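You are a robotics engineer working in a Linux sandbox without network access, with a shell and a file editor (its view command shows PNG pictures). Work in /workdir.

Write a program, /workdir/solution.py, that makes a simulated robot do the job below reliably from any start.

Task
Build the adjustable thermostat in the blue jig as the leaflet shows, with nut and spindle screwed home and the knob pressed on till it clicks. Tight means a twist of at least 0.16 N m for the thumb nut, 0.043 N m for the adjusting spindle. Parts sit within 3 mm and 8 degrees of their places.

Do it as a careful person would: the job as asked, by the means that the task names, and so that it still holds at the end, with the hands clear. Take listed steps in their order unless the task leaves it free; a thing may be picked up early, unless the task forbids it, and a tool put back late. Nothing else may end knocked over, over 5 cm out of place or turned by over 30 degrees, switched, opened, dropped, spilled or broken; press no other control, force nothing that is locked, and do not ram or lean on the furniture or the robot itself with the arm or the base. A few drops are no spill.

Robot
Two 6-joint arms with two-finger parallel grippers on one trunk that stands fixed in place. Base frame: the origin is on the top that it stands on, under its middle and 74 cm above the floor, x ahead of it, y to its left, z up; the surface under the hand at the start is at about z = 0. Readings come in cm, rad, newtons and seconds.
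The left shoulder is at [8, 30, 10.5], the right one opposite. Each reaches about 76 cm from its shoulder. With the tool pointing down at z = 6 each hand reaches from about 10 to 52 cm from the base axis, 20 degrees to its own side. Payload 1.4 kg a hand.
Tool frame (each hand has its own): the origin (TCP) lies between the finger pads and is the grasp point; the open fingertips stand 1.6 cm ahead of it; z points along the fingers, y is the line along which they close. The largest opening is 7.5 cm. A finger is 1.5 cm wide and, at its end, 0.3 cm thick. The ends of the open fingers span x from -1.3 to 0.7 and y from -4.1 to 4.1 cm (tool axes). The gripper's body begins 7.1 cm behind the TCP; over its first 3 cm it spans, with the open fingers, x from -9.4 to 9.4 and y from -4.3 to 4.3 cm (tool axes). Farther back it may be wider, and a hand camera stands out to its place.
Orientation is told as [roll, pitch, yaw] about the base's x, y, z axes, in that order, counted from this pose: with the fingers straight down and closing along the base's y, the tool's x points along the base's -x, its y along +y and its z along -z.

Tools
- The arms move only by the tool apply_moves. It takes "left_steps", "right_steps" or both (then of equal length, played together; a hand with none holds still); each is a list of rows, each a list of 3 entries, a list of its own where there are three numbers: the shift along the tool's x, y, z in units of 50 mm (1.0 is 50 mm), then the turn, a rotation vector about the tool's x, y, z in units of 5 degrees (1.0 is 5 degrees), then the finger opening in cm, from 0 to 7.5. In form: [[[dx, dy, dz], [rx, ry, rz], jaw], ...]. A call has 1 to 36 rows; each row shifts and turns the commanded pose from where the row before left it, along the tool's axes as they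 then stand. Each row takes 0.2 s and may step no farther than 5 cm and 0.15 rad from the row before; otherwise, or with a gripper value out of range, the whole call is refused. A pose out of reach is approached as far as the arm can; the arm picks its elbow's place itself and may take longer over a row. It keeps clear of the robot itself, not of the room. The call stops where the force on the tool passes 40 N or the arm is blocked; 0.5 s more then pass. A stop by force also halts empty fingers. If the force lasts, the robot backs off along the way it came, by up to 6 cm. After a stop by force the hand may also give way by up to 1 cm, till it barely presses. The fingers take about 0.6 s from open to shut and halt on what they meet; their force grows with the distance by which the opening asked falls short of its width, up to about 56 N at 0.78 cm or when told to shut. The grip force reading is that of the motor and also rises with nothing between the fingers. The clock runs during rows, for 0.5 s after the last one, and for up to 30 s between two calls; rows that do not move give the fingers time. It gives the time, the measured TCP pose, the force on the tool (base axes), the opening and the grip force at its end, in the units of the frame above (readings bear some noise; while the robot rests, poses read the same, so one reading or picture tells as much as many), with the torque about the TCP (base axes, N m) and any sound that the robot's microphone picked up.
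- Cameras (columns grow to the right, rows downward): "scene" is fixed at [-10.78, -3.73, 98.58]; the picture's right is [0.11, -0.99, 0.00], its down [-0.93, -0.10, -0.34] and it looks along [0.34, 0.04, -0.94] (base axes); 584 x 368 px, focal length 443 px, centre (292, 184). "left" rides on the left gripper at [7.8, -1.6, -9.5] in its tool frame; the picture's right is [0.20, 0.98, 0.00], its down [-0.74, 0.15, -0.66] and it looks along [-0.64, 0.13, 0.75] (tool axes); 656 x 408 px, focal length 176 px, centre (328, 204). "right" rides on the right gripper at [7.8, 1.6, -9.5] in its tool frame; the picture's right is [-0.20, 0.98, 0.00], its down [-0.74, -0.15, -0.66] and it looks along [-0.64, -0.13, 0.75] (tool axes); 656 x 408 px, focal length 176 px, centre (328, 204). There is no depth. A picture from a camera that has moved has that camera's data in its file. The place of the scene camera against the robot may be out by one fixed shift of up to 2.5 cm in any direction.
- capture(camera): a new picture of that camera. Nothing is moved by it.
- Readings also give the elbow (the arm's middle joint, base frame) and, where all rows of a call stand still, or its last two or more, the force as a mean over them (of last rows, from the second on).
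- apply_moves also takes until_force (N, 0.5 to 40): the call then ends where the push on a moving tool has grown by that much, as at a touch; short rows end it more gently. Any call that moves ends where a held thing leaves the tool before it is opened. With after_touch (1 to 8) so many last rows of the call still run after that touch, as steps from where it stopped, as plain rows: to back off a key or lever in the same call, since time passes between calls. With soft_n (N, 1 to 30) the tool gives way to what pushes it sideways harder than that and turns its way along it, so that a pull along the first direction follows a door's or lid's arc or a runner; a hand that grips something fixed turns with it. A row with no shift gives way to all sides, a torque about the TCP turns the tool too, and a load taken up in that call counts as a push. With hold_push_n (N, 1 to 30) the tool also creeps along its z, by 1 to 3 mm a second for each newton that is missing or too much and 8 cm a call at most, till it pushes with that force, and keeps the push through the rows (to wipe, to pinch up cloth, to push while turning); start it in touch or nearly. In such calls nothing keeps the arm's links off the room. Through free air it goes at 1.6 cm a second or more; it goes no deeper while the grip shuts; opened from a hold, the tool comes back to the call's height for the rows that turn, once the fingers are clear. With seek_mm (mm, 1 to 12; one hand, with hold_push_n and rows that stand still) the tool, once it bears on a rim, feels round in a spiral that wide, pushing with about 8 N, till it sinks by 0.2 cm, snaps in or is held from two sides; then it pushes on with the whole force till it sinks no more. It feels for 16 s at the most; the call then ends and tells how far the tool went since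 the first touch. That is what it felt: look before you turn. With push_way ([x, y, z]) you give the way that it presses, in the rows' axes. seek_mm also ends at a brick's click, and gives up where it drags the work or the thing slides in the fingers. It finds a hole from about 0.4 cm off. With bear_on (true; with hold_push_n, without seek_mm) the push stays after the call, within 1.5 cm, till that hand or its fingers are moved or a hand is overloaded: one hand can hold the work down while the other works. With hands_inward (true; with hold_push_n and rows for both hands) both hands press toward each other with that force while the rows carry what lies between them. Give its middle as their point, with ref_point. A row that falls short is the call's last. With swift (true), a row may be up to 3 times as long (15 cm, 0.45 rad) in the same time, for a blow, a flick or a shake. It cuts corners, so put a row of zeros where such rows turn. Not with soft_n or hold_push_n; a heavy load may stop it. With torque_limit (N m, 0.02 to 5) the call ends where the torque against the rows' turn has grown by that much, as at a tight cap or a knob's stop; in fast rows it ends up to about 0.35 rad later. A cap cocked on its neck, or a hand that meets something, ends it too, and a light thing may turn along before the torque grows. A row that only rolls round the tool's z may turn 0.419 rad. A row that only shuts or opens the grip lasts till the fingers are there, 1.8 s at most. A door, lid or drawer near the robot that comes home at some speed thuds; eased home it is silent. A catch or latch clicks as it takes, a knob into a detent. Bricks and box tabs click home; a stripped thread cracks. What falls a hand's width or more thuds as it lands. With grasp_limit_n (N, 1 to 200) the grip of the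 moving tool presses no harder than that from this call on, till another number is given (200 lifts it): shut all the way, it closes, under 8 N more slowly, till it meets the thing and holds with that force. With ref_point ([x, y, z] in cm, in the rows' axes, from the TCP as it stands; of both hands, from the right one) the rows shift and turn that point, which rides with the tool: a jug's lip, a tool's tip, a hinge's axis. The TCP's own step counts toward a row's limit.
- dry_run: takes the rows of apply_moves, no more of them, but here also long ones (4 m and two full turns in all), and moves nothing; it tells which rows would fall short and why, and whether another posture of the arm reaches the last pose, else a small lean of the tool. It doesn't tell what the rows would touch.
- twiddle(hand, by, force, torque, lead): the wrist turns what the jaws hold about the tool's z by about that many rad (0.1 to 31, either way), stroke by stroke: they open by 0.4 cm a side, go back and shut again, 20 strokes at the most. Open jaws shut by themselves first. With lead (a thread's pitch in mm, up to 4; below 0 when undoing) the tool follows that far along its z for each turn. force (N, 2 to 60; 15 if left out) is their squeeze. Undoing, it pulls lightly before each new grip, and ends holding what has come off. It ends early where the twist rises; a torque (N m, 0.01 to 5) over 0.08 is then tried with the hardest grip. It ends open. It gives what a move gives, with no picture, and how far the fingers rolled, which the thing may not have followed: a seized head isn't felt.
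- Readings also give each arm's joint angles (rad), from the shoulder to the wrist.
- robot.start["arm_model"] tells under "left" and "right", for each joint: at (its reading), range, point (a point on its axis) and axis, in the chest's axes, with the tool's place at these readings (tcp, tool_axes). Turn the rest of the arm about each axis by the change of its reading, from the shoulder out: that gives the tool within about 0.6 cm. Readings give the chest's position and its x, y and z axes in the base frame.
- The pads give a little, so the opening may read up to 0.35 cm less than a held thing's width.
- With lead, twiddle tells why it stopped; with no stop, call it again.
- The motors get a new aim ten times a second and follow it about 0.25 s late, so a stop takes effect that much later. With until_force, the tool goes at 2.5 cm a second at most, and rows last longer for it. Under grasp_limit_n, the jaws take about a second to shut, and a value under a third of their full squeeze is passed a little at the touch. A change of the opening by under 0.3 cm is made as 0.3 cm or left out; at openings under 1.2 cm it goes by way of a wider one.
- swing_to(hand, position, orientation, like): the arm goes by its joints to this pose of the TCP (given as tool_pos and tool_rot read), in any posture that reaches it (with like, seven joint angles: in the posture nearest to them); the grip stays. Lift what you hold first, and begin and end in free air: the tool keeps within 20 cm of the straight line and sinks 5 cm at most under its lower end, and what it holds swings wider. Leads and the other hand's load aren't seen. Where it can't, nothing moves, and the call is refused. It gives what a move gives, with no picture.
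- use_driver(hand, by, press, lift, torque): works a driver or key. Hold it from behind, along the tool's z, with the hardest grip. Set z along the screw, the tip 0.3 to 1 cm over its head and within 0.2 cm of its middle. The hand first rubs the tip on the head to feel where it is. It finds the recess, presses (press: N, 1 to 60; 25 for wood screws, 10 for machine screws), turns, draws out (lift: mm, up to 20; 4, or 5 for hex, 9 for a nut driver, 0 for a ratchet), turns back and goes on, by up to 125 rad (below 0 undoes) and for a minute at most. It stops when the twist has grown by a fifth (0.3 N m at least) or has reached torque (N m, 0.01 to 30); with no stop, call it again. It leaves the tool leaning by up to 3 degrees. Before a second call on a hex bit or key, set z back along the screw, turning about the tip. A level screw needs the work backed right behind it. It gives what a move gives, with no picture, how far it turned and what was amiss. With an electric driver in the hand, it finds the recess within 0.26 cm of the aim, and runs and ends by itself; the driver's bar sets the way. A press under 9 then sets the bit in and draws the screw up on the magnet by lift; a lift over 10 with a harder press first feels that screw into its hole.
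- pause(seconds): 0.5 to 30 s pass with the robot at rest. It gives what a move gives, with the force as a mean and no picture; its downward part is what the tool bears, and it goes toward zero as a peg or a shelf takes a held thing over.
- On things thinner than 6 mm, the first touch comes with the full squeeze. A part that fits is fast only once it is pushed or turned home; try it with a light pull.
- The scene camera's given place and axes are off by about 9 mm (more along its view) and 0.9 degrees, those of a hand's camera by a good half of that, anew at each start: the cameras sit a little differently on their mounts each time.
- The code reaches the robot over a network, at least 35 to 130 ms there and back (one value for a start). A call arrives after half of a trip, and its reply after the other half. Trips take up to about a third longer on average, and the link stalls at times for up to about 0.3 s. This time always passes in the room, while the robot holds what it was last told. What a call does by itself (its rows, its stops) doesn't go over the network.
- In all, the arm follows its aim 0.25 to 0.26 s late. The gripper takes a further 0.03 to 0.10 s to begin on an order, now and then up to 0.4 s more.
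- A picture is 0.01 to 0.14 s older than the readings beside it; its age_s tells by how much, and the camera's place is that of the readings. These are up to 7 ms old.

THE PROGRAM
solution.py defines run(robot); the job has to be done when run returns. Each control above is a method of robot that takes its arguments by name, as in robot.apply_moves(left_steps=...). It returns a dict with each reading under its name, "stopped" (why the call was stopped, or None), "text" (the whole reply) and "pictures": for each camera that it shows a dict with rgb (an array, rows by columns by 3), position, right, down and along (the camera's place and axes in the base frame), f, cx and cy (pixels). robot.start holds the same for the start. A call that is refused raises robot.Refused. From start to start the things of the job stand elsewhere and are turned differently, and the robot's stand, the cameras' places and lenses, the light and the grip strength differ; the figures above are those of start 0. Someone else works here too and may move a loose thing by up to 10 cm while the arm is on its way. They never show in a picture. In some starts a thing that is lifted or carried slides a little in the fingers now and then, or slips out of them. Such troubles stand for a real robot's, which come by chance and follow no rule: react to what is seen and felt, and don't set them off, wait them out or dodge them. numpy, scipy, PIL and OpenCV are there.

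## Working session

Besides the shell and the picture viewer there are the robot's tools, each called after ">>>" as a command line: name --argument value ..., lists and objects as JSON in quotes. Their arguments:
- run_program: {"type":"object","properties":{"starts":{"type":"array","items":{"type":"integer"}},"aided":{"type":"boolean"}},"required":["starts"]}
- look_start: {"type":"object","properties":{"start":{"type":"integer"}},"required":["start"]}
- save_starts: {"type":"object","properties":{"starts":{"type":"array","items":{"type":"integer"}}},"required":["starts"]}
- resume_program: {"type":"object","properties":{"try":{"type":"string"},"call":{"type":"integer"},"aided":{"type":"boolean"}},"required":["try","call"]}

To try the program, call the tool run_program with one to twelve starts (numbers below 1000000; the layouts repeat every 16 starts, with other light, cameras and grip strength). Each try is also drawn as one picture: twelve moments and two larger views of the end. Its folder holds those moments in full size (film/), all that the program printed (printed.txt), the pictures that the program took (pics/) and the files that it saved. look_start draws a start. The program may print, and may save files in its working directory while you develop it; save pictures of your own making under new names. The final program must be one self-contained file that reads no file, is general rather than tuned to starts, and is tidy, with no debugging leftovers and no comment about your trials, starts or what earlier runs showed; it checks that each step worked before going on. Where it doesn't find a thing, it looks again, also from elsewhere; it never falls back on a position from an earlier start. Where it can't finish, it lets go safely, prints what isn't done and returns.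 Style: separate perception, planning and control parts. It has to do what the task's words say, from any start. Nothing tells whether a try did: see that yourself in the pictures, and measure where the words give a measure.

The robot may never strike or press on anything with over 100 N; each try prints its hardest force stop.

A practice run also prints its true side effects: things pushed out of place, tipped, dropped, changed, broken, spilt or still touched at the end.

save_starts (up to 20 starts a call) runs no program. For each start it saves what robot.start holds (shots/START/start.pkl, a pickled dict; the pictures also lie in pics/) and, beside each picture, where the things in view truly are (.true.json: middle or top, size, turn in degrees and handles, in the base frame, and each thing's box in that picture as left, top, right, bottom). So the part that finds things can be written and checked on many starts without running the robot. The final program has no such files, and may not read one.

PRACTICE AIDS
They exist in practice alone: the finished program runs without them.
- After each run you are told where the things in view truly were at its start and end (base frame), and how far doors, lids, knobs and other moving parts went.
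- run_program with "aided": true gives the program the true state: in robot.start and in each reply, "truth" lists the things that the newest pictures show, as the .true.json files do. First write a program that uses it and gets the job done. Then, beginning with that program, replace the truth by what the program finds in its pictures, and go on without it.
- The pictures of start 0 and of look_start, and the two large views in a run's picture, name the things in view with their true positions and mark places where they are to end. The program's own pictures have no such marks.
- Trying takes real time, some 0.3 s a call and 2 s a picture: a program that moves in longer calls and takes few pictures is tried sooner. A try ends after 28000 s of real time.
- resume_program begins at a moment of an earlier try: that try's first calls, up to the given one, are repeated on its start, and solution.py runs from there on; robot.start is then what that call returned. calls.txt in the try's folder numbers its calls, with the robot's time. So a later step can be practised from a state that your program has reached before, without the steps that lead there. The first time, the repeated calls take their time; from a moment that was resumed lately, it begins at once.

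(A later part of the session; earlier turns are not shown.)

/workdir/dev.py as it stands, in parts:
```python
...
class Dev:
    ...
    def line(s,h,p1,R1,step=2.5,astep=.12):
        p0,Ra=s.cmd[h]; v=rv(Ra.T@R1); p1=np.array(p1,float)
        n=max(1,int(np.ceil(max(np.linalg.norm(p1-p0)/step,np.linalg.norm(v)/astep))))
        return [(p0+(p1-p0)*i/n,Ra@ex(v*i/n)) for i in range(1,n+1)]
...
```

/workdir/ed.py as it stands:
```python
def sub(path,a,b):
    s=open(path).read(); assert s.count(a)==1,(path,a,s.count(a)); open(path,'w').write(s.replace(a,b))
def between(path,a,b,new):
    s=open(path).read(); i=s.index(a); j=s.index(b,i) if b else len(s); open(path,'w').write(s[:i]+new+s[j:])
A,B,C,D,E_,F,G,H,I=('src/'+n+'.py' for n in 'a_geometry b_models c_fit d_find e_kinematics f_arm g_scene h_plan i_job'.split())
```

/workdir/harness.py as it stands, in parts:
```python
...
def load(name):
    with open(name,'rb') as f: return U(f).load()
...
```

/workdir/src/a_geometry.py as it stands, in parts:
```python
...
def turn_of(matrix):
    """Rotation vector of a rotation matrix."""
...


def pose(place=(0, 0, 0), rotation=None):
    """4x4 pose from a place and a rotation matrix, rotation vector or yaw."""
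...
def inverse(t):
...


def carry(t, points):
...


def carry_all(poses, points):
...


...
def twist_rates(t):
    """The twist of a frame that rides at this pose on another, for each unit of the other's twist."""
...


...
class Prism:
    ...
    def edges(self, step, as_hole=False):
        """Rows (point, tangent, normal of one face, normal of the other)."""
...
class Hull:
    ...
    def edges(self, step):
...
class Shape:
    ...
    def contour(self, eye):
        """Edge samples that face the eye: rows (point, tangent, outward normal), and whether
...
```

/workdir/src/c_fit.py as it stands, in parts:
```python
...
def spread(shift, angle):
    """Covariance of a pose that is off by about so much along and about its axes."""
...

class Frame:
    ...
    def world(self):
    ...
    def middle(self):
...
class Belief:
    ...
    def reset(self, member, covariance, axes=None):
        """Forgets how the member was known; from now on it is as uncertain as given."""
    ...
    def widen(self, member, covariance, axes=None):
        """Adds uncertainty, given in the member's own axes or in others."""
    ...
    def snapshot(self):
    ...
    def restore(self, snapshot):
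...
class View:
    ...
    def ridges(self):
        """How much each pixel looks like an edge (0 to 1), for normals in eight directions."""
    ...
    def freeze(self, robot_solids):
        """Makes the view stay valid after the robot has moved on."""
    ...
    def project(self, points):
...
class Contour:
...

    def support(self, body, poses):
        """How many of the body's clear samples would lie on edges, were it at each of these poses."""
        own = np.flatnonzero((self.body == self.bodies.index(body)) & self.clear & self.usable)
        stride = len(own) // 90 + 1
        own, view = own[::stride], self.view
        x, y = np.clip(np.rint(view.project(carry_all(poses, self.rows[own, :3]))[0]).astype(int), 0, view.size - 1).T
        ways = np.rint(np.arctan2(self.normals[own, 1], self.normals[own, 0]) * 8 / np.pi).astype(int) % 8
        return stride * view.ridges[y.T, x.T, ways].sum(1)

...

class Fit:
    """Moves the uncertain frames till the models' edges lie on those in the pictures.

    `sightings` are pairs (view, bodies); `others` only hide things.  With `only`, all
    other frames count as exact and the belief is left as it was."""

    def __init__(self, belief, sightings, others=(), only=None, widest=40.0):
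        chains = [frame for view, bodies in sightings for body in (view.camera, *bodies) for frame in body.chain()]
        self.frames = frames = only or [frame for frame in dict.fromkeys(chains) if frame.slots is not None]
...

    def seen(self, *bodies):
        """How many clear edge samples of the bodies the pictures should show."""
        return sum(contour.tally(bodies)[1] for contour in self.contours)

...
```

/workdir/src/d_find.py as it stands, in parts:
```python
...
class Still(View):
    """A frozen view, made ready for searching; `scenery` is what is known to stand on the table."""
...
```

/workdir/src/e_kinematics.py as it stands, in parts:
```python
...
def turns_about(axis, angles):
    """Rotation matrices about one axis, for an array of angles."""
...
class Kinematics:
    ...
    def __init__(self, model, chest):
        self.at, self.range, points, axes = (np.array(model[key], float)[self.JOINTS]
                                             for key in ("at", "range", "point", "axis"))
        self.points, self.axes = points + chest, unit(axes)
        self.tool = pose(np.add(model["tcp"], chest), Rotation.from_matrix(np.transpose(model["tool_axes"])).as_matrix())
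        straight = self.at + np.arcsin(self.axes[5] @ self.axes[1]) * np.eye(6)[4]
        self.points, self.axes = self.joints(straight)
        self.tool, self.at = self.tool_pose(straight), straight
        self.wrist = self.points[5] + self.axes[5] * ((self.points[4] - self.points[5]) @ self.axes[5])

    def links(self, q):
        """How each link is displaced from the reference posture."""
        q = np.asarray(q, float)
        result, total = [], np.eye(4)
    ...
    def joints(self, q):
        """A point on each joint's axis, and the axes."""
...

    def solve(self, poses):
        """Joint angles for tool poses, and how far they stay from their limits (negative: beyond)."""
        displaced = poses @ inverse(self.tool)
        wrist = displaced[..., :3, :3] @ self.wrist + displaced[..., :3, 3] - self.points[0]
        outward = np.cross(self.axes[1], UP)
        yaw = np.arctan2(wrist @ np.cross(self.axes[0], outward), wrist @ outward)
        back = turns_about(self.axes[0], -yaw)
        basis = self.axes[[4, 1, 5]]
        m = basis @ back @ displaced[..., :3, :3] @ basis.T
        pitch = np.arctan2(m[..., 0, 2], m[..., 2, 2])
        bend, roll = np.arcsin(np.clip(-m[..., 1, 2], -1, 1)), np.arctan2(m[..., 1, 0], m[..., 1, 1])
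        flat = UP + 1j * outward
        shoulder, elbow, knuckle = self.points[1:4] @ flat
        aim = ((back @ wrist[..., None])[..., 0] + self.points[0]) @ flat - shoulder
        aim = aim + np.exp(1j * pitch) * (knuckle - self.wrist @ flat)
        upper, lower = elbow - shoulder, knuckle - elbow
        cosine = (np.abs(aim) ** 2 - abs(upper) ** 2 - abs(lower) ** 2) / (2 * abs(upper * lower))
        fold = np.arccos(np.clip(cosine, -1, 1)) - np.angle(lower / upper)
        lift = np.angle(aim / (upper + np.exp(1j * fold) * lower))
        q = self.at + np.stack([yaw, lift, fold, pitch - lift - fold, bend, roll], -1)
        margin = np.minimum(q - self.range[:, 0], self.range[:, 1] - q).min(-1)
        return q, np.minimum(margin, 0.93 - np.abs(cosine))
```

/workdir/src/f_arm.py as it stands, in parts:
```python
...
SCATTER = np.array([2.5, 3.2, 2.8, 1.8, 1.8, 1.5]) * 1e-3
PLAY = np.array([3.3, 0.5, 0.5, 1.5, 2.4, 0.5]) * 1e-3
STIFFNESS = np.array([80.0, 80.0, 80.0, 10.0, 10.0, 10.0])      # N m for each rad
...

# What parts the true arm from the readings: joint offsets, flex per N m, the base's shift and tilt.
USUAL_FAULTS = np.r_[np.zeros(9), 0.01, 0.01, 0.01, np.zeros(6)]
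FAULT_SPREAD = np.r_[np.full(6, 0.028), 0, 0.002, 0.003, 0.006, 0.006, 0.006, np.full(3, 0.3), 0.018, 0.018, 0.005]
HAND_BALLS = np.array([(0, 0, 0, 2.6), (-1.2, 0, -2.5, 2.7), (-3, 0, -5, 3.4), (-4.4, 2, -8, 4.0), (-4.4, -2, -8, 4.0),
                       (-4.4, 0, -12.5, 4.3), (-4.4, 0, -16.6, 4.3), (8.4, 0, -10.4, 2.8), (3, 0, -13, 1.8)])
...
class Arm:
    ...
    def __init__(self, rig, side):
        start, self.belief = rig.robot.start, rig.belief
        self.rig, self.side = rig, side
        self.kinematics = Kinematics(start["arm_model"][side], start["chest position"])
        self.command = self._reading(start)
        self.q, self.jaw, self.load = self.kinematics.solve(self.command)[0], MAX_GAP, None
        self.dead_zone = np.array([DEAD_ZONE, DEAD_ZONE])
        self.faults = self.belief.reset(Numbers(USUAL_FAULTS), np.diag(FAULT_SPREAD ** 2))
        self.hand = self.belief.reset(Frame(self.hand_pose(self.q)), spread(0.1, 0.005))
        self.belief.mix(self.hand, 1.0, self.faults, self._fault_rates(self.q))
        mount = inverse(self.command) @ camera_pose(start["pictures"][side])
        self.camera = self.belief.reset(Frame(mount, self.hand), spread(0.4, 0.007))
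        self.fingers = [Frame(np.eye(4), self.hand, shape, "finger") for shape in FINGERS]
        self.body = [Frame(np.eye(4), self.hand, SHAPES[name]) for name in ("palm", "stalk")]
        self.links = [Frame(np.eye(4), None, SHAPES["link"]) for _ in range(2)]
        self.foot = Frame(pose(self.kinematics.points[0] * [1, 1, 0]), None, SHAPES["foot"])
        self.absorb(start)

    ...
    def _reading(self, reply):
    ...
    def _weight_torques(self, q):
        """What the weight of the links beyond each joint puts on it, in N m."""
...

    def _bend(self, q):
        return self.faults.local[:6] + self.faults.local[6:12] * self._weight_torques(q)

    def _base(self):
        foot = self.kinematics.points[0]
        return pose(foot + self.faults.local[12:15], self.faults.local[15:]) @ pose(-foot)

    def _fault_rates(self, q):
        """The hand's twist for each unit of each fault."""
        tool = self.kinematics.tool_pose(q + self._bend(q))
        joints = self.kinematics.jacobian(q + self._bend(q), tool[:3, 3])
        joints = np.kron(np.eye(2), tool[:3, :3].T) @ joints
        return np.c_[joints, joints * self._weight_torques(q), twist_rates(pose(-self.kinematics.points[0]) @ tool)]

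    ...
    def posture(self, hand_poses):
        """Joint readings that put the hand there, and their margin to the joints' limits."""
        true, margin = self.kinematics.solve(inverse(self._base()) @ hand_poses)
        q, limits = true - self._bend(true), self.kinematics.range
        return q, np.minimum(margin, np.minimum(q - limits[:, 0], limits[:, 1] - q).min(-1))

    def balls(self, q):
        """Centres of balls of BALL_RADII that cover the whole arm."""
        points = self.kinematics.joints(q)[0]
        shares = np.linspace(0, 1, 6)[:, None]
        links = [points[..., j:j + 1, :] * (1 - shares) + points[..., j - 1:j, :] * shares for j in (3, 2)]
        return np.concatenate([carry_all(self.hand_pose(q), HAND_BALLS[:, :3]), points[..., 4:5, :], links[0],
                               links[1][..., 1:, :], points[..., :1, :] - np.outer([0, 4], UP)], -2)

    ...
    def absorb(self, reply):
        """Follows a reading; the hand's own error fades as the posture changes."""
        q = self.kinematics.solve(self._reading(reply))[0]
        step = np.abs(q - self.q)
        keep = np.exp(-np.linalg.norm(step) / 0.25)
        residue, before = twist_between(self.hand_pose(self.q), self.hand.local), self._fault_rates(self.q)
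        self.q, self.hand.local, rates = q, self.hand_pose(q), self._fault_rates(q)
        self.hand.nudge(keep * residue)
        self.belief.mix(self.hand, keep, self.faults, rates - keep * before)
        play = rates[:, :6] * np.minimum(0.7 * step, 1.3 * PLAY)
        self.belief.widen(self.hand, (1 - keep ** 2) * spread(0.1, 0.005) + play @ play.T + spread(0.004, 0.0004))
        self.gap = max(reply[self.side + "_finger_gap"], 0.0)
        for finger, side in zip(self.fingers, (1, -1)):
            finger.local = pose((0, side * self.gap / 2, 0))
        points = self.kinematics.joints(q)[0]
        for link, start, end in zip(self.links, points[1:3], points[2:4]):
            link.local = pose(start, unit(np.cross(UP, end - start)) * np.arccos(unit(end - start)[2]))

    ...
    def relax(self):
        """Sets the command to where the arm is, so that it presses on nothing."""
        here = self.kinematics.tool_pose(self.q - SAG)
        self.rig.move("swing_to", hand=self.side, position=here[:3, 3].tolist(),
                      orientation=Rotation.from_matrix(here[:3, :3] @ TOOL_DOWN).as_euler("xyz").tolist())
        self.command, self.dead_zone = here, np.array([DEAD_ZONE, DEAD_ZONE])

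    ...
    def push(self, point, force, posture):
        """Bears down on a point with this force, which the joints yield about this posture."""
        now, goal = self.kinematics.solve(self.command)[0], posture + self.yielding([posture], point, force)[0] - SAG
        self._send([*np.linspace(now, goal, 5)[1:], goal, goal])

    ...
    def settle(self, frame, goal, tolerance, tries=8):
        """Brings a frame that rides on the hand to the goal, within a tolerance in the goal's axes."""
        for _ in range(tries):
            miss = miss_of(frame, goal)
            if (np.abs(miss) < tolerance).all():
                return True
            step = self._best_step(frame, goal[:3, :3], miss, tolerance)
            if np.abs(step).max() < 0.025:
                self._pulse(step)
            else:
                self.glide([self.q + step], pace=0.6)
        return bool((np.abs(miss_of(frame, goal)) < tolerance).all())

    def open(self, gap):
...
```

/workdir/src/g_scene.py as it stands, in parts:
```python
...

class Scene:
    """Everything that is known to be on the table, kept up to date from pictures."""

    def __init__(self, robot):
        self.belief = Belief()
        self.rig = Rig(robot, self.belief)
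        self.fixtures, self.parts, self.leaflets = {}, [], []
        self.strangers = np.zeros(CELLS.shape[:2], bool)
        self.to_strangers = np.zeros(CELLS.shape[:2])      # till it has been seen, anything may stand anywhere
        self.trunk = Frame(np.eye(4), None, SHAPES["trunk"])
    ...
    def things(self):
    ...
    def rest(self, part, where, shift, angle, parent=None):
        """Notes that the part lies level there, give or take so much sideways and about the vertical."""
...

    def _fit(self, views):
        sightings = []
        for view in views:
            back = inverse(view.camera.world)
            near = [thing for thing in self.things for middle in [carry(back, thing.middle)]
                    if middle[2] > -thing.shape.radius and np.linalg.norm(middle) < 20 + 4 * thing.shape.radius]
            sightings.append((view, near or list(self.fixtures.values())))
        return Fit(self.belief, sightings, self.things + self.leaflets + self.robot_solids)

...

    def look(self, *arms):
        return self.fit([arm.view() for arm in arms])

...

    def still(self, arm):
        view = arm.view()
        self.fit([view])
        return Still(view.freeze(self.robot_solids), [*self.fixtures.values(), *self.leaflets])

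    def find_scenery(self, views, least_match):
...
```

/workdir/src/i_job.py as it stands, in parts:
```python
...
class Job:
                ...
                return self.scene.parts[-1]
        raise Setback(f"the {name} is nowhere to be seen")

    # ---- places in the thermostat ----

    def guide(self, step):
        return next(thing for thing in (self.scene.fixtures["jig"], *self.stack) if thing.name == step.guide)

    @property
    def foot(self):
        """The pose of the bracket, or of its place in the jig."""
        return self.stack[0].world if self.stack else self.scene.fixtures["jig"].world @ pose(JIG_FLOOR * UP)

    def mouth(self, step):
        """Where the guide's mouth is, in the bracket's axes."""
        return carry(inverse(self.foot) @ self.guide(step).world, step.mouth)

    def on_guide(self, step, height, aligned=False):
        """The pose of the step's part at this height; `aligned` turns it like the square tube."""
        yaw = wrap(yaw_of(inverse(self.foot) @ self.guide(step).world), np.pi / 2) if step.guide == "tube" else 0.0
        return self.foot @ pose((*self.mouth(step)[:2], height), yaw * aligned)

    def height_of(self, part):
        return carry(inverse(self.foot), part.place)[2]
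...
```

```bash
cd /workdir && cat > t32.py <<'EOF'
from harness import *
W,H=320,260; im=np.full((H*4,W*6,3),255,'u1')
for r,run in enumerate(('027_start8','027_start3')):
    d=pickle.load(open(f'runs/{run}/play.pkl','rb'))
    q=np.array([x[0] for x in d]); J=d[0][5]
    e=np.array([np.r_[x[3][:3,3]-x[2][:3,3],turn_of(x[3][:3,:3]@x[2][:3,:3].T)] for x in d])
    b=np.linalg.solve(J,e.T).T*1e3; b-=b.mean(0); dq=(q-q[0])*1e3
    for k,j in enumerate((0,4,1,2,3,5)):
        for row,(sl,col) in enumerate(((slice(k*17,k*17+18),(200,0,0)),(slice(102,None),(0,0,200)))):
            x,y=dq[sl,j],b[sl,j]; x=x-x.mean(); y=y-y.mean(); o=np.array([j*W+W//2,(2*r+row)*H+H//2]); p=np.int32(o+np.c_[x*11,-y*22])
            cv2.polylines(im,[p],False,col,1,cv2.LINE_AA); [cv2.circle(im,tuple(map(int,u)),2,col,-1) for u in p]
            for g in (-4,-2,0,2,4): cv2.line(im,(j*W,int(o[1]-g*22)),(j*W+8,int(o[1]-g*22)),(0,0,0))
            cv2.putText(im,f'J{j+1}',(j*W+12,(2*r+row)*H+16),0,.6,(0,0,0))
    print(run,q[0],np.mean([x[4] for x in d]),'res sd mm',e[:,:3].std(0)*10)
    for j in range(6):
        out=[]
        for p in (.5,1,1.5,2,2.5,3,3.5,4,5):
            s=0; S=[]
            for step in np.diff(dq[:,j],prepend=0): s=np.clip(s-step,-p,p); S.append(s)
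            S=np.array(S)[20:]; y=b[20:,j]; g=np.polyfit(S,y,1); out.append(f'{p}:{g[0]:.2f}/{np.std(y-np.polyval(g,S)):.2f}')
        print(j+1,f'{b[20:,j].std():.2f}',*out)
cv2.imwrite('v/m.png',im)
EOF
./py t32.py
```

```text
027_start8 [ 0.97  0.26  1.76  1.13  1.57 -0.09] 0.9318538410399565 res sd mm [0.34 0.27 0.12]
1 1.25 0.5:1.56/1.04 1:1.15/0.85 1.5:0.96/0.69 2:0.80/0.65 2.5:0.67/0.67 3:0.54/0.78 3.5:0.49/0.82 4:0.42/0.89 5:0.29/1.00
2 0.85 0.5:0.89/0.76 1:0.50/0.76 1.5:0.28/0.80 2:0.21/0.81 2.5:0.14/0.82 3:0.07/0.84 3.5:0.03/0.85 4:0.01/0.85 5:-0.01/0.85
3 1.04 0.5:1.06/0.93 1:0.66/0.89 1.5:0.43/0.94 2:0.26/0.98 2.5:0.16/1.01 3:0.10/1.02 3.5:0.07/1.03 4:0.05/1.03 5:0.06/1.03
4 1.10 0.5:1.17/0.96 1:0.74/0.91 1.5:0.56/0.89 2:0.44/0.91 2.5:0.34/0.94 3:0.29/0.95 3.5:0.26/0.95 4:0.23/0.96 5:0.18/0.98
5 1.08 0.5:1.15/0.94 1:0.68/0.93 1.5:0.47/0.96 2:0.39/0.96 2.5:0.31/0.96 3:0.27/0.95 3.5:0.24/0.96 4:0.21/0.98 5:0.15/1.02
6 0.86 0.5:0.95/0.73 1:0.58/0.72 1.5:0.43/0.73 2:0.33/0.74 2.5:0.26/0.75 3:0.22/0.75 3.5:0.19/0.76 4:0.16/0.76 5:0.13/0.77
027_start3 [ 0.96  0.28  1.76  1.14  1.55 -0.06] 0.9935177649442732 res sd mm [0.31 0.23 0.11]
1 1.03 0.5:1.22/0.88 1:0.84/0.80 1.5:0.66/0.75 2:0.56/0.73 2.5:0.45/0.75 3:0.34/0.82 3.5:0.25/0.88 4:0.19/0.92 5:0.14/0.96
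2 0.92 0.5:1.01/0.80 1:0.54/0.82 1.5:0.36/0.83 2:0.25/0.85 2.5:0.19/0.86 3:0.15/0.86 3.5:0.14/0.86 4:0.13/0.85 5:0.10/0.86
3 1.02 0.5:1.02/0.91 1:0.65/0.88 1.5:0.51/0.86 2:0.41/0.85 2.5:0.33/0.85 3:0.26/0.86 3.5:0.22/0.88 4:0.18/0.89 5:0.14/0.91
4 1.06 0.5:1.08/0.94 1:0.59/0.94 1.5:0.44/0.93 2:0.34/0.93 2.5:0.26/0.94 3:0.20/0.96 3.5:0.17/0.97 4:0.15/0.98 5:0.11/0.99
5 0.67 0.5:0.80/0.56 1:0.44/0.57 1.5:0.27/0.60 2:0.19/0.62 2.5:0.14/0.63 3:0.10/0.64 3.5:0.07/0.65 4:0.06/0.65 5:0.03/0.66
6 0.76 0.5:0.97/0.62 1:0.55/0.63 1.5:0.35/0.67 2:0.21/0.71 2.5:0.14/0.73 3:0.10/0.74 3.5:0.07/0.74 4:0.06/0.75 5:0.04/0.75
```

View /workdir/v/m.png

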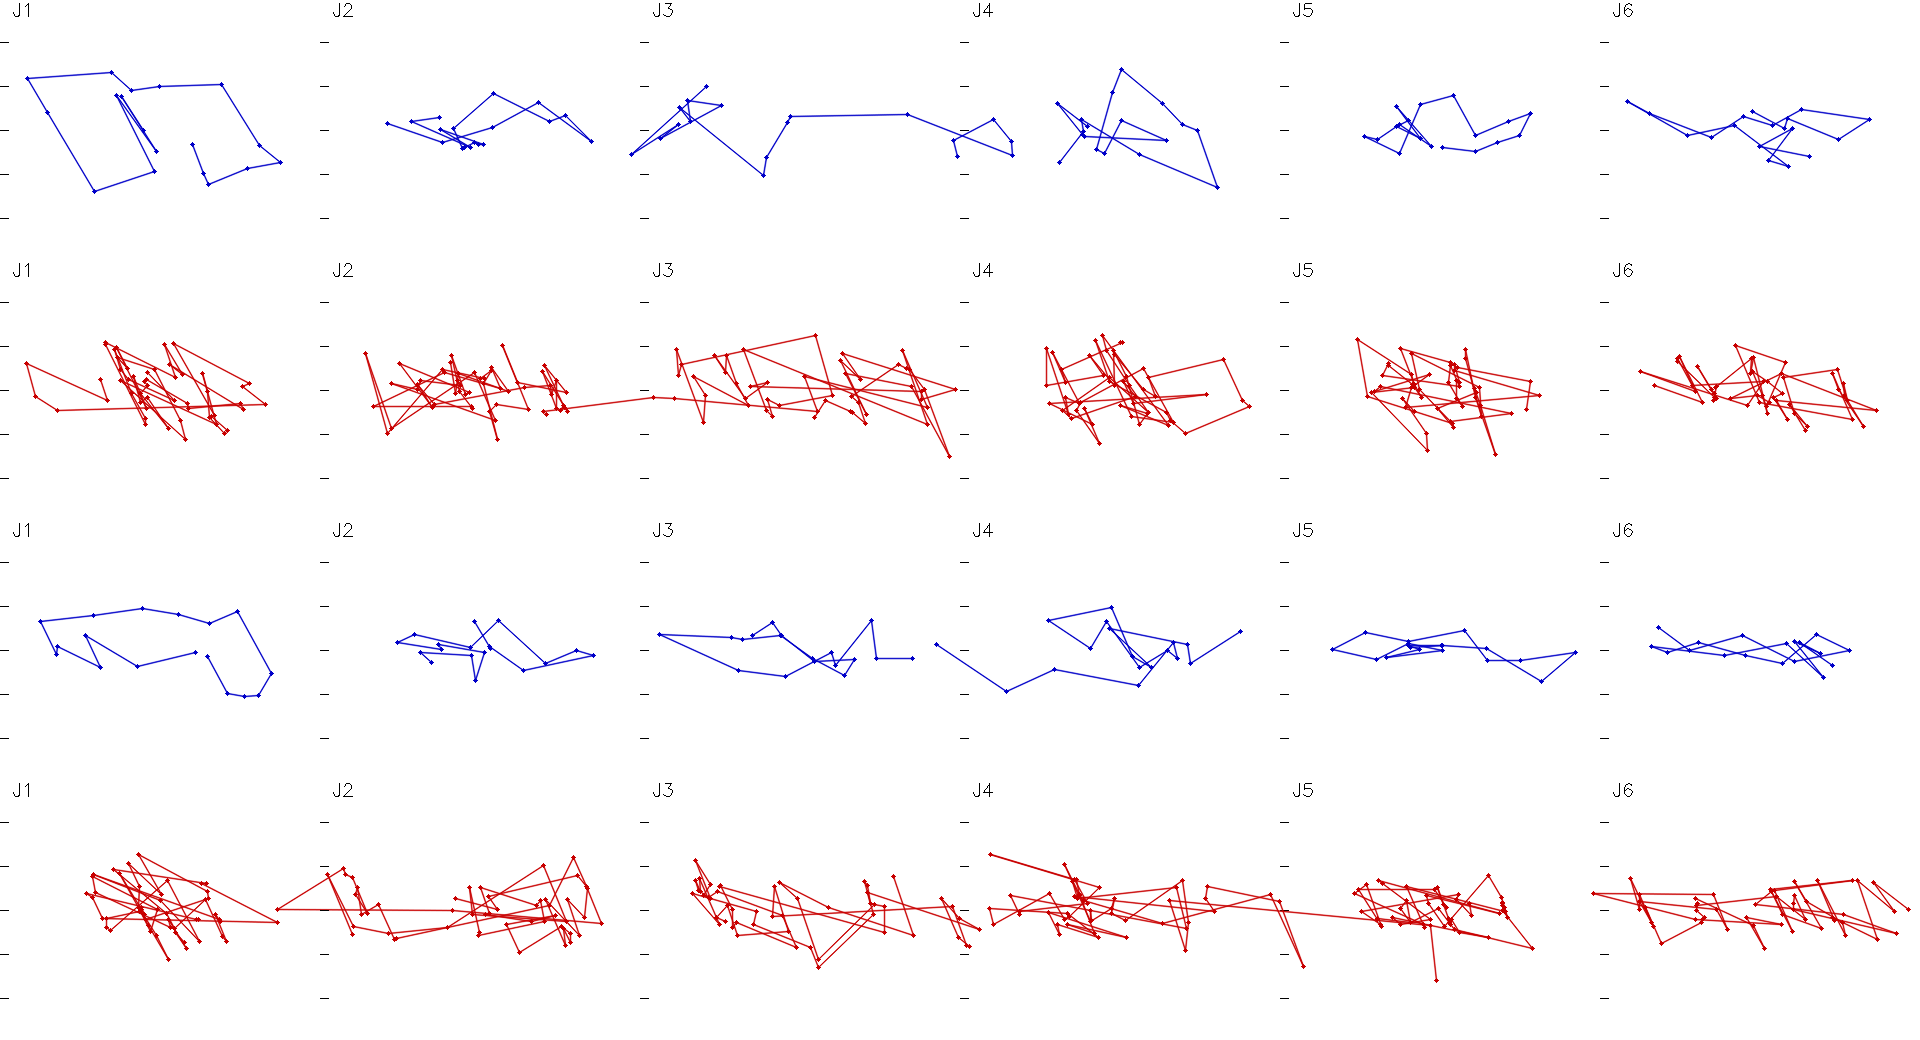

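```bash
cd /workdir && for n in bracket bimetal tube copper brass bridge; do echo -n "$n: "; grep -h "SEATED $n" runs/026*/log.txt runs/022*/log.txt | sed -E 's/.*\|(-?[0-9]+) (-?[0-9]+) (-?[0-9]+)\] h ([0-9.]+) .*T\[.*\] (-?[0-9]+)\/([0-9]+).*/\5\/\6(\3,\4)/' | tr '\n' ' '; echo; done; head -c 1500 runs/026_start3/printed.txt; sed -n 1,5p runs/026_start3/calls.txt | cut -c1-300
```

```text
bracket: -90/0(0,0.00) -90/0(0,0.00) -90/0(0,0.00) -90/0(0,0.00) -90/0(0,0.00) -90/0(0,0.00) -90/0(0,0.00) -90/0(0,0.00) -90/0(0,0.00) -90/0(0,0.00) -90/0(0,0.00) -90/0(0,0.00) -90/0(0,0.00) -91/0(0,0.00) [233 286s] SEATED bracket match 0.97/435 [-0.3 0.4 0.0|0 0 0] h -0.00 tilt 0.3 T[22.5, -9.0, 4.0] -90/0 z[1.9, 6.1] -90/0(0,0.00) 
bimetal: -88/0(28,0.44) -88/0(35,0.51) -89/0(1,0.53) -90/0(-2,0.48) -90/0(14,0.49) -87/0(47,0.50) -89/0(12,0.46) -89/0(16,0.52) -89/0(13,0.49) -89/0(13,0.48) -89/0(37,0.57) -88/0(44,0.49) -90/0(1,0.55) -93/0(-31,0.47) -91/0(-27,0.51) -93/0(-57,0.49) 
tube: 179/0(1555,0.66) -180/0(-3,0.67) 93/0(-3126,0.66) -90/0(1563,0.64) 1/0(1587,0.67) -90/0(-1585,0.66) 180/0(3138,0.69) 4/0(35,0.65) -90/0(3141,0.67) -90/0(13,0.65) 89/0(-3139,0.69) -90/0(3129,0.65) 1/0(1595,0.64) 
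copper: -90/0(-4,1.25) -89/0(35,1.22) -88/0(28,1.26) -88/0(31,1.27) -90/0(-11,1.28) -91/0(-0,1.22) -90/0(13,1.26) -89/0(17,1.28) -90/0(1,1.23) -89/0(9,1.23) -89/0(23,1.30) -91/0(-16,1.26) 
brass: -90/0(-19,1.95) -90/0(-23,2.00) -91/0(-21,1.98) -91/0(-7,2.00) -90/0(16,2.01) -90/0(10,1.99) -90/0(-17,1.98) -87/0(26,1.95) -89/0(17,2.05) -90/0(1,2.03) -90/0(-10,2.02) -90/0(4,2.03) 
bridge: -91/0(-15,2.76) -90/180(-1,2.80) -90/0(-9,2.77) -90/0(-2,2.80) -91/0(-7,2.77) -89/0(10,2.77) -89/0(8,2.77) -90/0(-6,2.76) -90/0(3,2.80) -91/0(-3,2.79) -90/0(3,2.77) -90/0(-7,2.77) 
Trying again to fit the spacer: the spacer is not where it was.
[1842 1713s] END 12
1 0.8 s swing_to
2 6.0 s apply_moves
3 6.9 s swing_to
4 7.7 s apply_moves
5 7.8 s capture
```

```bash
cd /workdir && cat > e_tmp.py <<'EOF'
from ed import *
# ---------- kinematics ----------
sub(E_,'''        self.wrist = self.points[5] + self.axes[5] * ((self.points[4] - self.points[5]) @ self.axes[5])
''','''        self.wrist = self.points[5] + self.axes[5] * ((self.points[4] - self.points[5]) @ self.axes[5])
        self.outward = np.cross(self.axes[1], UP)
        self.flat = UP + 1j * self.outward      # turns points in the arm's plane into complex numbers
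        self.limbs = np.diff(np.vstack([self.points[:4], self.wrist]) @ self.flat)
''')
between(E_,'    def solve(self, poses):',None,'''    def solve(self, poses):
        """Joint angles for tool poses; the elbow is straight for those out of reach."""
        displaced = poses @ inverse(self.tool)
        wrist = displaced[..., :3, :3] @ self.wrist + displaced[..., :3, 3] - self.points[0]
        yaw = np.arctan2(wrist @ np.cross(self.axes[0], self.outward), wrist @ self.outward)
        back = turns_about(self.axes[0], -yaw)
        basis = self.axes[[4, 1, 5]]
        m = basis @ back @ displaced[..., :3, :3] @ basis.T
        pitch = np.arctan2(m[..., 0, 2], m[..., 2, 2])
        bend, roll = np.arcsin(np.clip(-m[..., 1, 2], -1, 1)), np.arctan2(m[..., 1, 0], m[..., 1, 1])
        shoulder, upper, lower, knuckle = self.limbs
        aim = (back @ wrist[..., None])[..., 0] @ self.flat - shoulder - np.exp(1j * pitch) * knuckle
        cosine = (np.abs(aim) ** 2 - abs(upper) ** 2 - abs(lower) ** 2) / (2 * abs(upper * lower))
        fold = np.arccos(np.clip(cosine, -1, 1)) - np.angle(lower / upper)
        lift = np.angle(aim / (upper + np.exp(1j * fold) * lower))
        return self.at + np.stack([yaw, lift, fold, pitch - lift - fold, bend, roll], -1)

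    def margin(self, q):
        """How far postures stay from the joints' limits and from where the arm loses a freedom (negative: too near)."""
        limbs = np.exp(1j * np.cumsum((q - self.at)[..., 1:4], -1)) * self.limbs[1:]
        elbow = np.angle(limbs[..., 1] / limbs[..., 0])
        return np.min([(q - self.range[:, 0]).min(-1), (self.range[:, 1] - q).min(-1), 0.93 - np.abs(np.cos(elbow)),
                       np.sin(elbow), np.cos(q[..., 4] - self.at[4]) - 0.3, ((self.limbs[0] + limbs.sum(-1)).imag - 5) / 20], axis=0)
''')
# ---------- arm ----------
sub(F,'PLAY = np.array([3.3, 0.5, 0.5, 1.5, 2.4, 0.5]) * 1e-3','PLAY = np.array([1.5, 0.5, 0.5, 1.5, 1.8, 0.5]) * 1e-3')
between(F,'# What parts the true arm','HAND_BALLS =','''# What parts the true arm from the readings: joint offsets, flex per N m, the base's shift, tilt and backlash.
USUAL_FAULTS = np.r_[np.zeros(9), 0.01, 0.01, 0.01, np.zeros(6), 0.0022]
FAULT_SPREAD = np.r_[np.full(6, 0.028), 0, 0.002, 0.003, 0.006, 0.006, 0.006, np.full(3, 0.3), 0.018, 0.018, 0.005, 0.001]
BASE_YAW, SHOULDER = np.eye(6)[:2]
''')
sub(F,'''        self.q, self.jaw, self.load = self.kinematics.solve(self.command)[0], MAX_GAP, None
''','''        self.q, self.jaw, self.load = self.kinematics.solve(self.command), MAX_GAP, None
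        self.lag = 0.0      # where the base stands in its backlash, from -1 to 1
''')
sub(F,'''    def _bend(self, q):
        return self.faults.local[:6] + self.faults.local[6:12] * self._weight_torques(q)
''','''    @property
    def backlash(self):
        return np.clip(self.faults.local[18], 0.001, 0.005)

    def _bend(self, q):
        faults = self.faults.local
        return faults[:6] + faults[6:12] * self._weight_torques(q) + faults[18] * self.lag * BASE_YAW
''')
sub(F,'self.faults.local[15:])','self.faults.local[15:18])')
sub(F,'''        return np.c_[joints, joints * self._weight_torques(q), twist_rates(pose(-self.kinematics.points[0]) @ tool)]''',
'''        base = twist_rates(pose(-self.kinematics.points[0]) @ tool)
        return np.c_[joints, joints * self._weight_torques(q), base, joints[:, 0] * self.lag]''')
between(F,'''        """Joint readings that put the hand there''','    def balls','''        """Joint readings that put the hand there, and their margin."""
        true = self.kinematics.solve(inverse(self._base()) @ hand_poses)
        q = true - self._bend(true)
        return q, np.minimum(self.kinematics.margin(true), self.kinematics.margin(q))

''')
sub(F,'q = self.kinematics.solve(self._reading(reply))[0]','q = self.kinematics.solve(self._reading(reply))')
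sub(F,'''        self.q, self.hand.local, rates = q,''','''        self.lag = np.clip(self.lag - (q - self.q)[0] / self.backlash, -1, 1)
        self.q, self.hand.local, rates = q,''')
sub(F,'''                      orientation=Rotation.from_matrix(here[:3, :3] @ TOOL_DOWN).as_euler("xyz").tolist())''',
'''                      orientation=Rotation.from_matrix(here[:3, :3] @ TOOL_DOWN).as_euler("xyz").tolist(),
                      like=np.insert(self.q, 2, 0.0).tolist())''')
sub(F,'self.kinematics.solve(self.command)[0], posture','self.kinematics.solve(self.command), posture')
sub(F,'''            if np.abs(step).max() < 0.025:
''','''            step[0] += (step[0] != 0) * self.backlash * (np.sign(step[0]) + self.lag)
            if np.abs(step).max() < 0.025:
''')
# ---------- fit ----------
between(C,'    def support(self, body, poses):','class Fit:','''    def _samples(self, bodies, faint):
        """Which samples belong to the bodies; `faint` takes in those between faces of the same paint."""
        return np.array([body in bodies for body in self.bodies])[self.body] & self.usable & (self.clear | faint)

    def support(self, body, poses):
        """How many of the body's samples would lie on edges, were it at each of these poses."""
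        own = np.flatnonzero(self._samples([body], True))
        stride = len(own) // 120 + 1
        own, view = own[::stride], self.view
        x, y = np.clip(np.rint(view.project(carry_all(poses, self.rows[own, :3]))[0]).astype(int), 0, view.size - 1).T
        ways = np.rint(np.arctan2(self.normals[own, 1], self.normals[own, 0]) * 8 / np.pi).astype(int) % 8
        return stride * view.ridges[y.T, x.T, ways].sum(1)

    def tally(self, bodies, faint=False):
        """How many of the bodies' samples lie on an edge, and how many there are."""
        own = self._samples(bodies, faint)
        return np.array([(own & (np.abs(self.offsets) < 0.8) & (self.contrast > 9)).sum(), own.sum()])


''')
between(C,'    def seen(self, *bodies):',None,'''    def seen(self, *bodies, faint=False):
        """How many edge samples of the bodies the pictures should show."""
        return sum(contour.tally(bodies, faint)[1] for contour in self.contours)

    def match(self, *bodies, faint=False):
        """The share of those that they do show."""
        return sum(contour.tally(bodies, faint)[0] for contour in self.contours) / max(self.seen(*bodies, faint=faint), 1)

    def evidence(self, body):
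        """What speaks for the body's pose, less what speaks against it."""
        return (2.25 * self.match(body, faint=True) - 1.25) * self.seen(body, faint=True)

    def rivals(self, body, pivot, doubt):
        """Distinct poses at which the body's edges find much support, within a doubt about a pivot."""
        random, held = np.random.default_rng(0), inverse(pivot) @ body.world

        def poses_of(twists):
            poses = np.tile(np.eye(4), (len(twists), 1, 1))
            poses[:, :3, 3], poses[:, :3, :3] = twists[:, :3], Rotation.from_rotvec(twists[:, 3:]).as_matrix()
            return pivot @ poses @ held
        twists = random.normal(size=(4000, 1, 6)) * doubt * random.choice([0.15, 0.5, 1.0], (4000, 1, 1))
        for keep, size in ((150, 1.0), (60, 0.6), (60, 0.0)):
            poses = poses_of(twists.reshape(-1, 6))
            support = sum(contour.support(body, poses) for contour in self.contours).reshape(twists.shape[:2])
            best = np.argsort(-support.max(1))[:keep]
            steps = random.normal(size=(keep, 12, 6)) * np.minimum(doubt, np.repeat([0.05, 0.02], 3)) * size
            twists = twists[best, support.argmax(1)[best], None] + steps * (np.arange(12) > 0)[:, None]
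        poses, found = poses_of(twists[:, 0]), []
        points = carry_all(poses, body.shape.edges[::10, :3])
        for k in range(len(poses)):
            if all(np.linalg.norm(points[k] - points[j], axis=1).max() > 0.12 for j in found):
                found.append(k)
        return poses[found[:4]]
''')
# ---------- scene ----------
between(G,'    def _fit(self, views):','    def look(self','''    def _fit(self, views, things, **options):
        sightings = []
        for view in views:
            back = inverse(view.camera.world)
            near = [thing for thing in things for middle in [carry(back, thing.middle)]
                    if middle[2] > -thing.shape.radius and np.linalg.norm(middle) < 20 + 4 * thing.shape.radius]
            sightings.append((view, near or things[:3]))
        robot = self.robot_solids if not views[0].solids else []
        return Fit(self.belief, sightings, self.things + self.leaflets + robot, **options)

    def _fit_hands(self, views, things):
        """Fits the views to things at rest; a hand whose view does not match gets a second try with more doubt."""
        before, fixtures = self.belief.snapshot(), list(self.fixtures.values())
        fit = self._fit(views, things)
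        astray = [contour.view.camera.parent for contour in fit.contours
                  for found, count in [contour.tally(fixtures)] if count > 50 and found < 0.65 * count]
        if astray:
            first = self.belief.snapshot()
            self.belief.restore(before)
            for hand in astray:
                self.belief.widen(hand, spread(0.4, 0.02))
            second = self._fit(views, things)
            if second.match(*fixtures) > fit.match(*fixtures) + 0.08:
                return second
            self.belief.restore(first)
        return fit

    def relocate(self, part, views, fit, pivot, doubt, lead):
        """Moves the part to where it shows plainly better than in this fit, within a doubt about a pivot."""
        best, need = self.belief.snapshot(), fit.evidence(part) + lead
        for where in fit.rivals(part, pivot, doubt):
            part.put(where, part.parent)
            self.belief.reset(part, spread(0.03, 0.015))
            trial = self._fit(views, [part], only=[part])
            if trial.evidence(part) > need and trial.match(part, faint=True) > 0.66:
                best, need, fit = self.belief.snapshot(), trial.evidence(part), trial
        self.belief.restore(best)
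        return fit

    def fit(self, views):
        """Brings the belief in line with these views of the present moment: first the hands, then their loads."""
        loads = {arm.load: arm for arm in self.rig.arms if arm.load}
        fit = self._fit_hands(views, [thing for thing in self.things if thing not in loads])
        for part, arm in loads.items():
            held = self._fit(views, [part])
            if held.seen(part, faint=True) > 40 and held.match(part, faint=True) < 0.6:
                held = self.relocate(part, views, held, arm.hand.world @ pose((0.12, 0, TIP - 0.3)), SLIDE, 45)
            fit.contours += held.contours
        return fit

''')
sub(G,'''class Scene:
''','''SLIDE = np.array([0.4, 0.02, 0.3, 0.06, 0.18, 0.03])      # how a part may slide and turn between the pads


class Scene:
''')
sub(G,'''    def still(self, arm):
        view = arm.view()
        self.fit([view])
        return Still(view.freeze(self.robot_solids), [*self.fixtures.values(), *self.leaflets])
''','''    def frozen_views(self, *arms):
        views = [arm.view() for arm in arms]
        self.fit(views)
        return [view.freeze(self.robot_solids) for view in views]

    def still(self, arm):
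        return Still(*self.frozen_views(arm), [*self.fixtures.values(), *self.leaflets])

    def measure(self, part, where, views):
        """Fits the part afresh to frozen views, starting from this pose."""
        self.rest(part, where, 0.04, 0.04, part.parent)
        lean = 0.06 if part.name == "pin" else 0.02
        self.belief.widen(part, spread((0, 0, 0.05), (lean, lean, 0)))
        return self._fit(views, [part])
''')
EOF
./py e_tmp.py && cat > t33.py <<'EOF'
import sys,glob,re
from harness import *
def fix(s):
    for a in s.rig.arms: a.lag=0.
rnd=np.random.default_rng(1); import collections
R=collections.defaultdict(list)
def one(f):
    s,views,part=load(f); arm=[a for a in s.rig.arms if a.load][0]
    s.belief.reset(part,spread((.04,.02,.04),(.02,.025,.01)),arm.hand.world[:3,:3])
    l0=part.local.copy(); snap=s.belief.snapshot(); fit=s.fit(views); good=part.local.copy(); pts=part.shape.edges[::10,:3]
    d=lambda a,b:np.linalg.norm(carry(a,pts)-carry(b,pts),axis=1).max()
    out=[f'{fit.match(part,faint=True):.2f}/{fit.seen(part,faint=True)}:{d(l0,good)*10:.1f}']
    piv=pose((.12,0,1.3)); e=[]
    for tw in ((.3,0,0,0,0,0),(0,0,.25,0,0,0),(0,0,.1,0,.15,0)):
        s.belief.restore(snap); part.local=piv@pose(tw[:3],tw[3:])@inverse(piv)@l0; s.fit(views); e.append(d(part.local,good))
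    return part.name,out[0]+'['+''.join('+' if x<.1 else '-' for x in e)+']'
if __name__=='__main__':
    import multiprocessing as mp
    with mp.Pool(2) as p:
        for n,t in p.map(one,sorted(glob.glob('runs/026*/dbg/*load.pkl'))): R[n].append(t)
    for n in R: print(n,*R[n])
EOF
time ./py t33.py
```

```text
Still running in the background as job /tmp/bash_jobs.1000/162138302ffb (pid 9233).
```

```bash
cd /workdir; J=/tmp/bash_jobs.1000/162138302ffb; cat $J/stdout $J/stderr | tail -30; cat $J/rc; ps aux | grep t33 | head -5
```

```text
bracket 0.80/1119:0.2[+++] 0.77/604:0.9[---] 0.82/942:0.4[+-+] 0.88/620:0.5[---] 0.71/823:0.7[+--] 0.76/1118:1.9[++-] 0.68/925:0.6[+++] 0.89/723:0.7[-++] 0.85/744:1.2[+++] 0.71/853:1.4[--+] 0.87/975:0.4[+++] 0.71/841:0.3[--+]
bimetal 0.63/377:0.7[---] 0.77/385:0.7[+-+] 0.71/280:0.8[--+] 0.78/362:1.3[+-+] 0.77/382:1.1[+-+] 0.81/200:0.4[+--] 0.77/263:1.3[---] 0.90/323:0.6[--+] 0.75/427:0.6[+++] 0.80/395:0.2[+++] 0.62/485:1.6[---] 0.19/406:0.8[---]
pin 0.81/27:0.2[---] 0.65/31:0.6[---] 0.53/19:0.2[---] 0.62/26:0.1[---] 0.91/11:0.2[---] 0.62/32:0.3[---] 0.63/35:0.3[---] 0.77/43:0.3[---] 0.70/27:0.8[---] 0.46/26:0.2[---] 0.65/34:0.2[---] 0.85/26:0.5[---]
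tube 0.85/182:0.4[+++] 0.87/216:0.5[-+-] 0.83/191:0.3[---] 0.73/164:0.6[+++] 0.79/174:0.5[---] 0.84/167:0.4[+-+] 0.88/129:0.3[---] 0.77/196:0.4[---] 0.78/124:0.5[+++]
spacer 0.74/247:0.3[+--] 0.83/220:0.2[+++] 0.74/254:0.2[++-] 0.70/202:0.5[++-] 0.85/141:0.6[---] 0.83/262:0.2[---] 0.80/281:0.4[--+] 0.86/200:0.3[+--] 0.82/246:0.2[++-] 0.81/232:0.9[-++] 0.84/207:0.4[+++] 0.78/241:0.2[+--] 0.72/242:0.2[-++] 0.90/268:0.2[---] 0.77/218:0.7[++-] 0.85/231:0.5[+++] 0.91/181:0.4[++-] 0.71/194:0.7[+++] 0.93/233:0.2[++-] 0.94/250:0.2[++-] 0.87/241:0.7[+-+] 0.81/179:0.4[--+] 0.79/166:0.3[+--] 0.79/227:0.4[++-] 0.79/227:0.2[+--] 0.82/251:0.4[++-]
copper 0.70/443:0.6[-+-] 0.74/390:0.7[+++] 0.73/350:0.2[---] 0.83/502:0.6[--+] 0.79/454:0.9[-++] 0.81/462:1.3[++-] 0.82/496:0.5[-+-] 0.83/227:0.6[---] 0.86/371:0.9[---] 0.86/386:0.8[--+] 0.85/521:0.6[-++]
brass 0.78/342:0.3[---] 0.70/323:0.7[---] 0.84/393:0.7[---] 0.83/409:1.1[---] 0.86/510:0.5[-+-] 0.92/385:0.5[---] 0.87/387:0.6[---] 0.80/424:1.0[---]
bridge 0.75/574:0.8[+++] 0.61/629:0.9[-+-] 0.86/603:0.5[-+-] 0.82/521:0.7[+--] 0.89/410:0.8[-+-] 0.91/500:0.1[---] 0.84/516:0.3[---] 0.79/616:0.6[+++]
washer 0.66/167:0.6[--+] 0.80/65:0.0[---] 0.81/155:0.4[---] 0.76/109:0.1[+-+] 0.85/159:0.2[-++] 0.79/107:0.3[+--] 0.82/147:0.3[-+-] 0.76/147:0.3[++-]
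nut 0.81/223:0.3[+++] 0.79/96:0.7[+--] 0.76/140:0.3[-++] 0.78/246:0.5[+-+] 0.84/202:3.7[++-] 0.80/249:0.6[++-]

real	10m42.885s
user	21m9.724s
sys	0m3.559s
0
agent     9391  0.0  0.0   4320  2624 ?        S    14:20   0:00 grep t33
```

```bash
cd /workdir && cat > py <<'EOF'
#!/bin/bash
cd /workdir; OMP_NUM_THREADS=1 OPENBLAS_NUM_THREADS=1 PYTHONPATH=/workdir:$PYTHONPATH exec python3 "$@"
EOF
cat > t33.py <<'EOF'
import sys,glob,re
from harness import *
import collections
cv2.setNumThreads(1)
def one(f):
    s,views,part=load(f); arm=[a for a in s.rig.arms if a.load][0]
    s._fit_hands(views,[t for t in s.things if t is not part])
    s.belief.reset(part,spread((.04,.02,.04),(.02,.025,.01)),arm.hand.world[:3,:3])
    l0=part.local.copy(); snap=s.belief.snapshot(); pts=part.shape.edges[::10,:3]
    d=lambda a,b:np.linalg.norm(carry(a,pts)-carry(b,pts),axis=1).max()
    piv=pose((.12,0,1.3)); out=[]; good=None; t=time.time()
    for tw in ((0,)*6,(.3,0,0,0,0,0),(0,0,.25,0,0,0),(0,0,.1,0,.15,0)):
        s.belief.restore(snap); part.local=piv@pose(tw[:3],tw[3:])@inverse(piv)@l0; fit=s._fit(views,[part])
        if good is None: good=part.local.copy()
        e0,d0=fit.evidence(part),d(part.local,good); m0=fit.match(part,faint=True)
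        f2=s.relocate(part,views,fit,arm.hand.world@piv,SLIDE,-1000)
        out.append((fit.seen(part,faint=True),m0,d0,f2.evidence(part)-e0,d(part.local,good),f2.match(part,faint=True)))
    return part.name,f,np.array(out),(time.time()-t)/4
if __name__=='__main__':
    import multiprocessing as mp
    with mp.Pool(2) as p: R=p.map(one,sorted(glob.glob('runs/026*/dbg/*load.pkl')))
    pickle.dump(R,open('t33.pkl','wb'))
EOF
time ./py t33.py; cat > t34.py <<'EOF'
import pickle,numpy as np
R=pickle.load(open('t33.pkl','rb')); print(np.mean([r[3] for r in R]))
for n in dict.fromkeys(r[0] for r in R):
    A=np.array([r[2] for r in R if r[0]==n])
    print(n,'N',int(np.median(A[:,0,0])),'false:',*[f'{a[3]:.0f}/{a[0]:.0f}({a[4]*10:.1f}mm {a[1]:.2f}>{a[5]:.2f})' for a in A[:,0] if a[4]>.1 and a[3]>0])
    B=A[:,1:].reshape(-1,6); need=B[B[:,2]>.1]; ok=need[need[:,4]<.1]
    print('    need',len(need),'found',len(ok),'gain pct',np.percentile(ok[:,3],[10,25,50]).round() if len(ok) else '','rel',np.percentile(ok[:,3]/ok[:,0],[10,25,50]).round(2) if len(ok) else '','m0',np.percentile(need[:,1],[50,75,90]).round(2),'miss mm',np.sort(need[need[:,4]>=.1,4]*10).round(1))
EOF
./py t34.py
```

```text
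0.29294692033103537
bracket N 845 false: 322/841(6.1mm 0.71>0.94)
    need 18 found 16 gain pct [ 41. 135. 274.] rel [0.05 0.2  0.39] m0 [0.66 0.73 0.78] miss mm [5.9 6. ]
bimetal N 377 false: 33/373(1.7mm 0.63>0.67) 24/200(2.4mm 0.81>0.87) 33/264(3.4mm 0.77>0.84) 144/488(1.7mm 0.63>0.76)
    need 33 found 15 gain pct [169. 231. 252.] rel [0.51 0.6  0.66] m0 [0.48 0.59 0.73] miss mm [1.  1.2 1.2 1.3 1.4 1.6 1.6 1.7 1.9 2.5 2.6 2.6 2.8 3.  3.2 3.4 4.2 4.7]
pin N 27 false: 6/27(1.2mm 0.81>0.92) 8/19(1.4mm 0.58>0.78) 16/26(2.4mm 0.62>0.88) 2/11(2.1mm 0.91>0.92) 11/32(1.0mm 0.62>0.79) 14/27(1.4mm 0.70>0.93) 16/26(1.3mm 0.46>0.77)
    need 36 found 5 gain pct [17. 19. 24.] rel [0.54 0.61 0.69] m0 [0.47 0.56 0.63] miss mm [1.2 1.3 1.3 1.4 1.4 1.7 1.8 1.9 2.  2.5 2.6 2.7 2.7 2.8 2.9 2.9 2.9 3.
 3.1 3.1 3.2 3.2 3.4 3.6 3.7 3.8 3.8 4.8 5.2 5.8 5.9]
tube N 174 false:
    need 26 found 23 gain pct [34. 54. 76.] rel [0.19 0.37 0.47] m0 [0.6  0.71 0.75] miss mm [1.1 1.2 1.5]
spacer N 231 false: 34/141(1.1mm 0.84>0.86) 15/251(1.2mm 0.82>0.85)
    need 67 found 54 gain pct [ 40.  88. 128.] rel [0.16 0.4  0.6 ] m0 [0.55 0.65 0.76] miss mm [1.  1.1 1.1 1.2 1.2 1.3 1.3 1.3 1.4 1.4 1.5 1.6 1.6]
copper N 444 false: 24/350(1.1mm 0.73>0.76)
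    need 27 found 19 gain pct [106. 130. 174.] rel [0.24 0.27 0.42] m0 [0.63 0.71 0.74] miss mm [1.  1.1 1.2 1.2 1.4 1.6 2.2 2.4]
brass N 390 false: 73/323(2.3mm 0.70>0.80)
    need 23 found 18 gain pct [ 60.  82. 105.] rel [0.16 0.21 0.25] m0 [0.71 0.75 0.79] miss mm [1.9 2.1 2.5 2.8 3.9]
bridge N 547 false: 134/629(1.5mm 0.61>0.70)
    need 17 found 15 gain pct [ 82. 152. 238.] rel [0.16 0.3  0.4 ] m0 [0.66 0.72 0.79] miss mm [1.4 1.8]
washer N 147 false: 13/65(2.6mm 0.80>0.83)
    need 24 found 16 gain pct [54. 63. 88.] rel [0.35 0.47 0.53] m0 [0.56 0.63 0.68] miss mm [1.1 1.2 1.2 1.3 1.4 2.2 2.8 3.3]
nut N 214 false: 226/206(3.3mm 0.36>0.86)
    need 17 found 8 gain pct [133. 146. 152.] rel [0.57 0.61 0.7 ] m0 [0.52 0.57 0.71] miss mm [1.  1.3 1.5 2.4 2.6 2.9 3.3 3.3 3.6]
real	1m42.177s
user	3m7.687s
sys	0m3.973s
```

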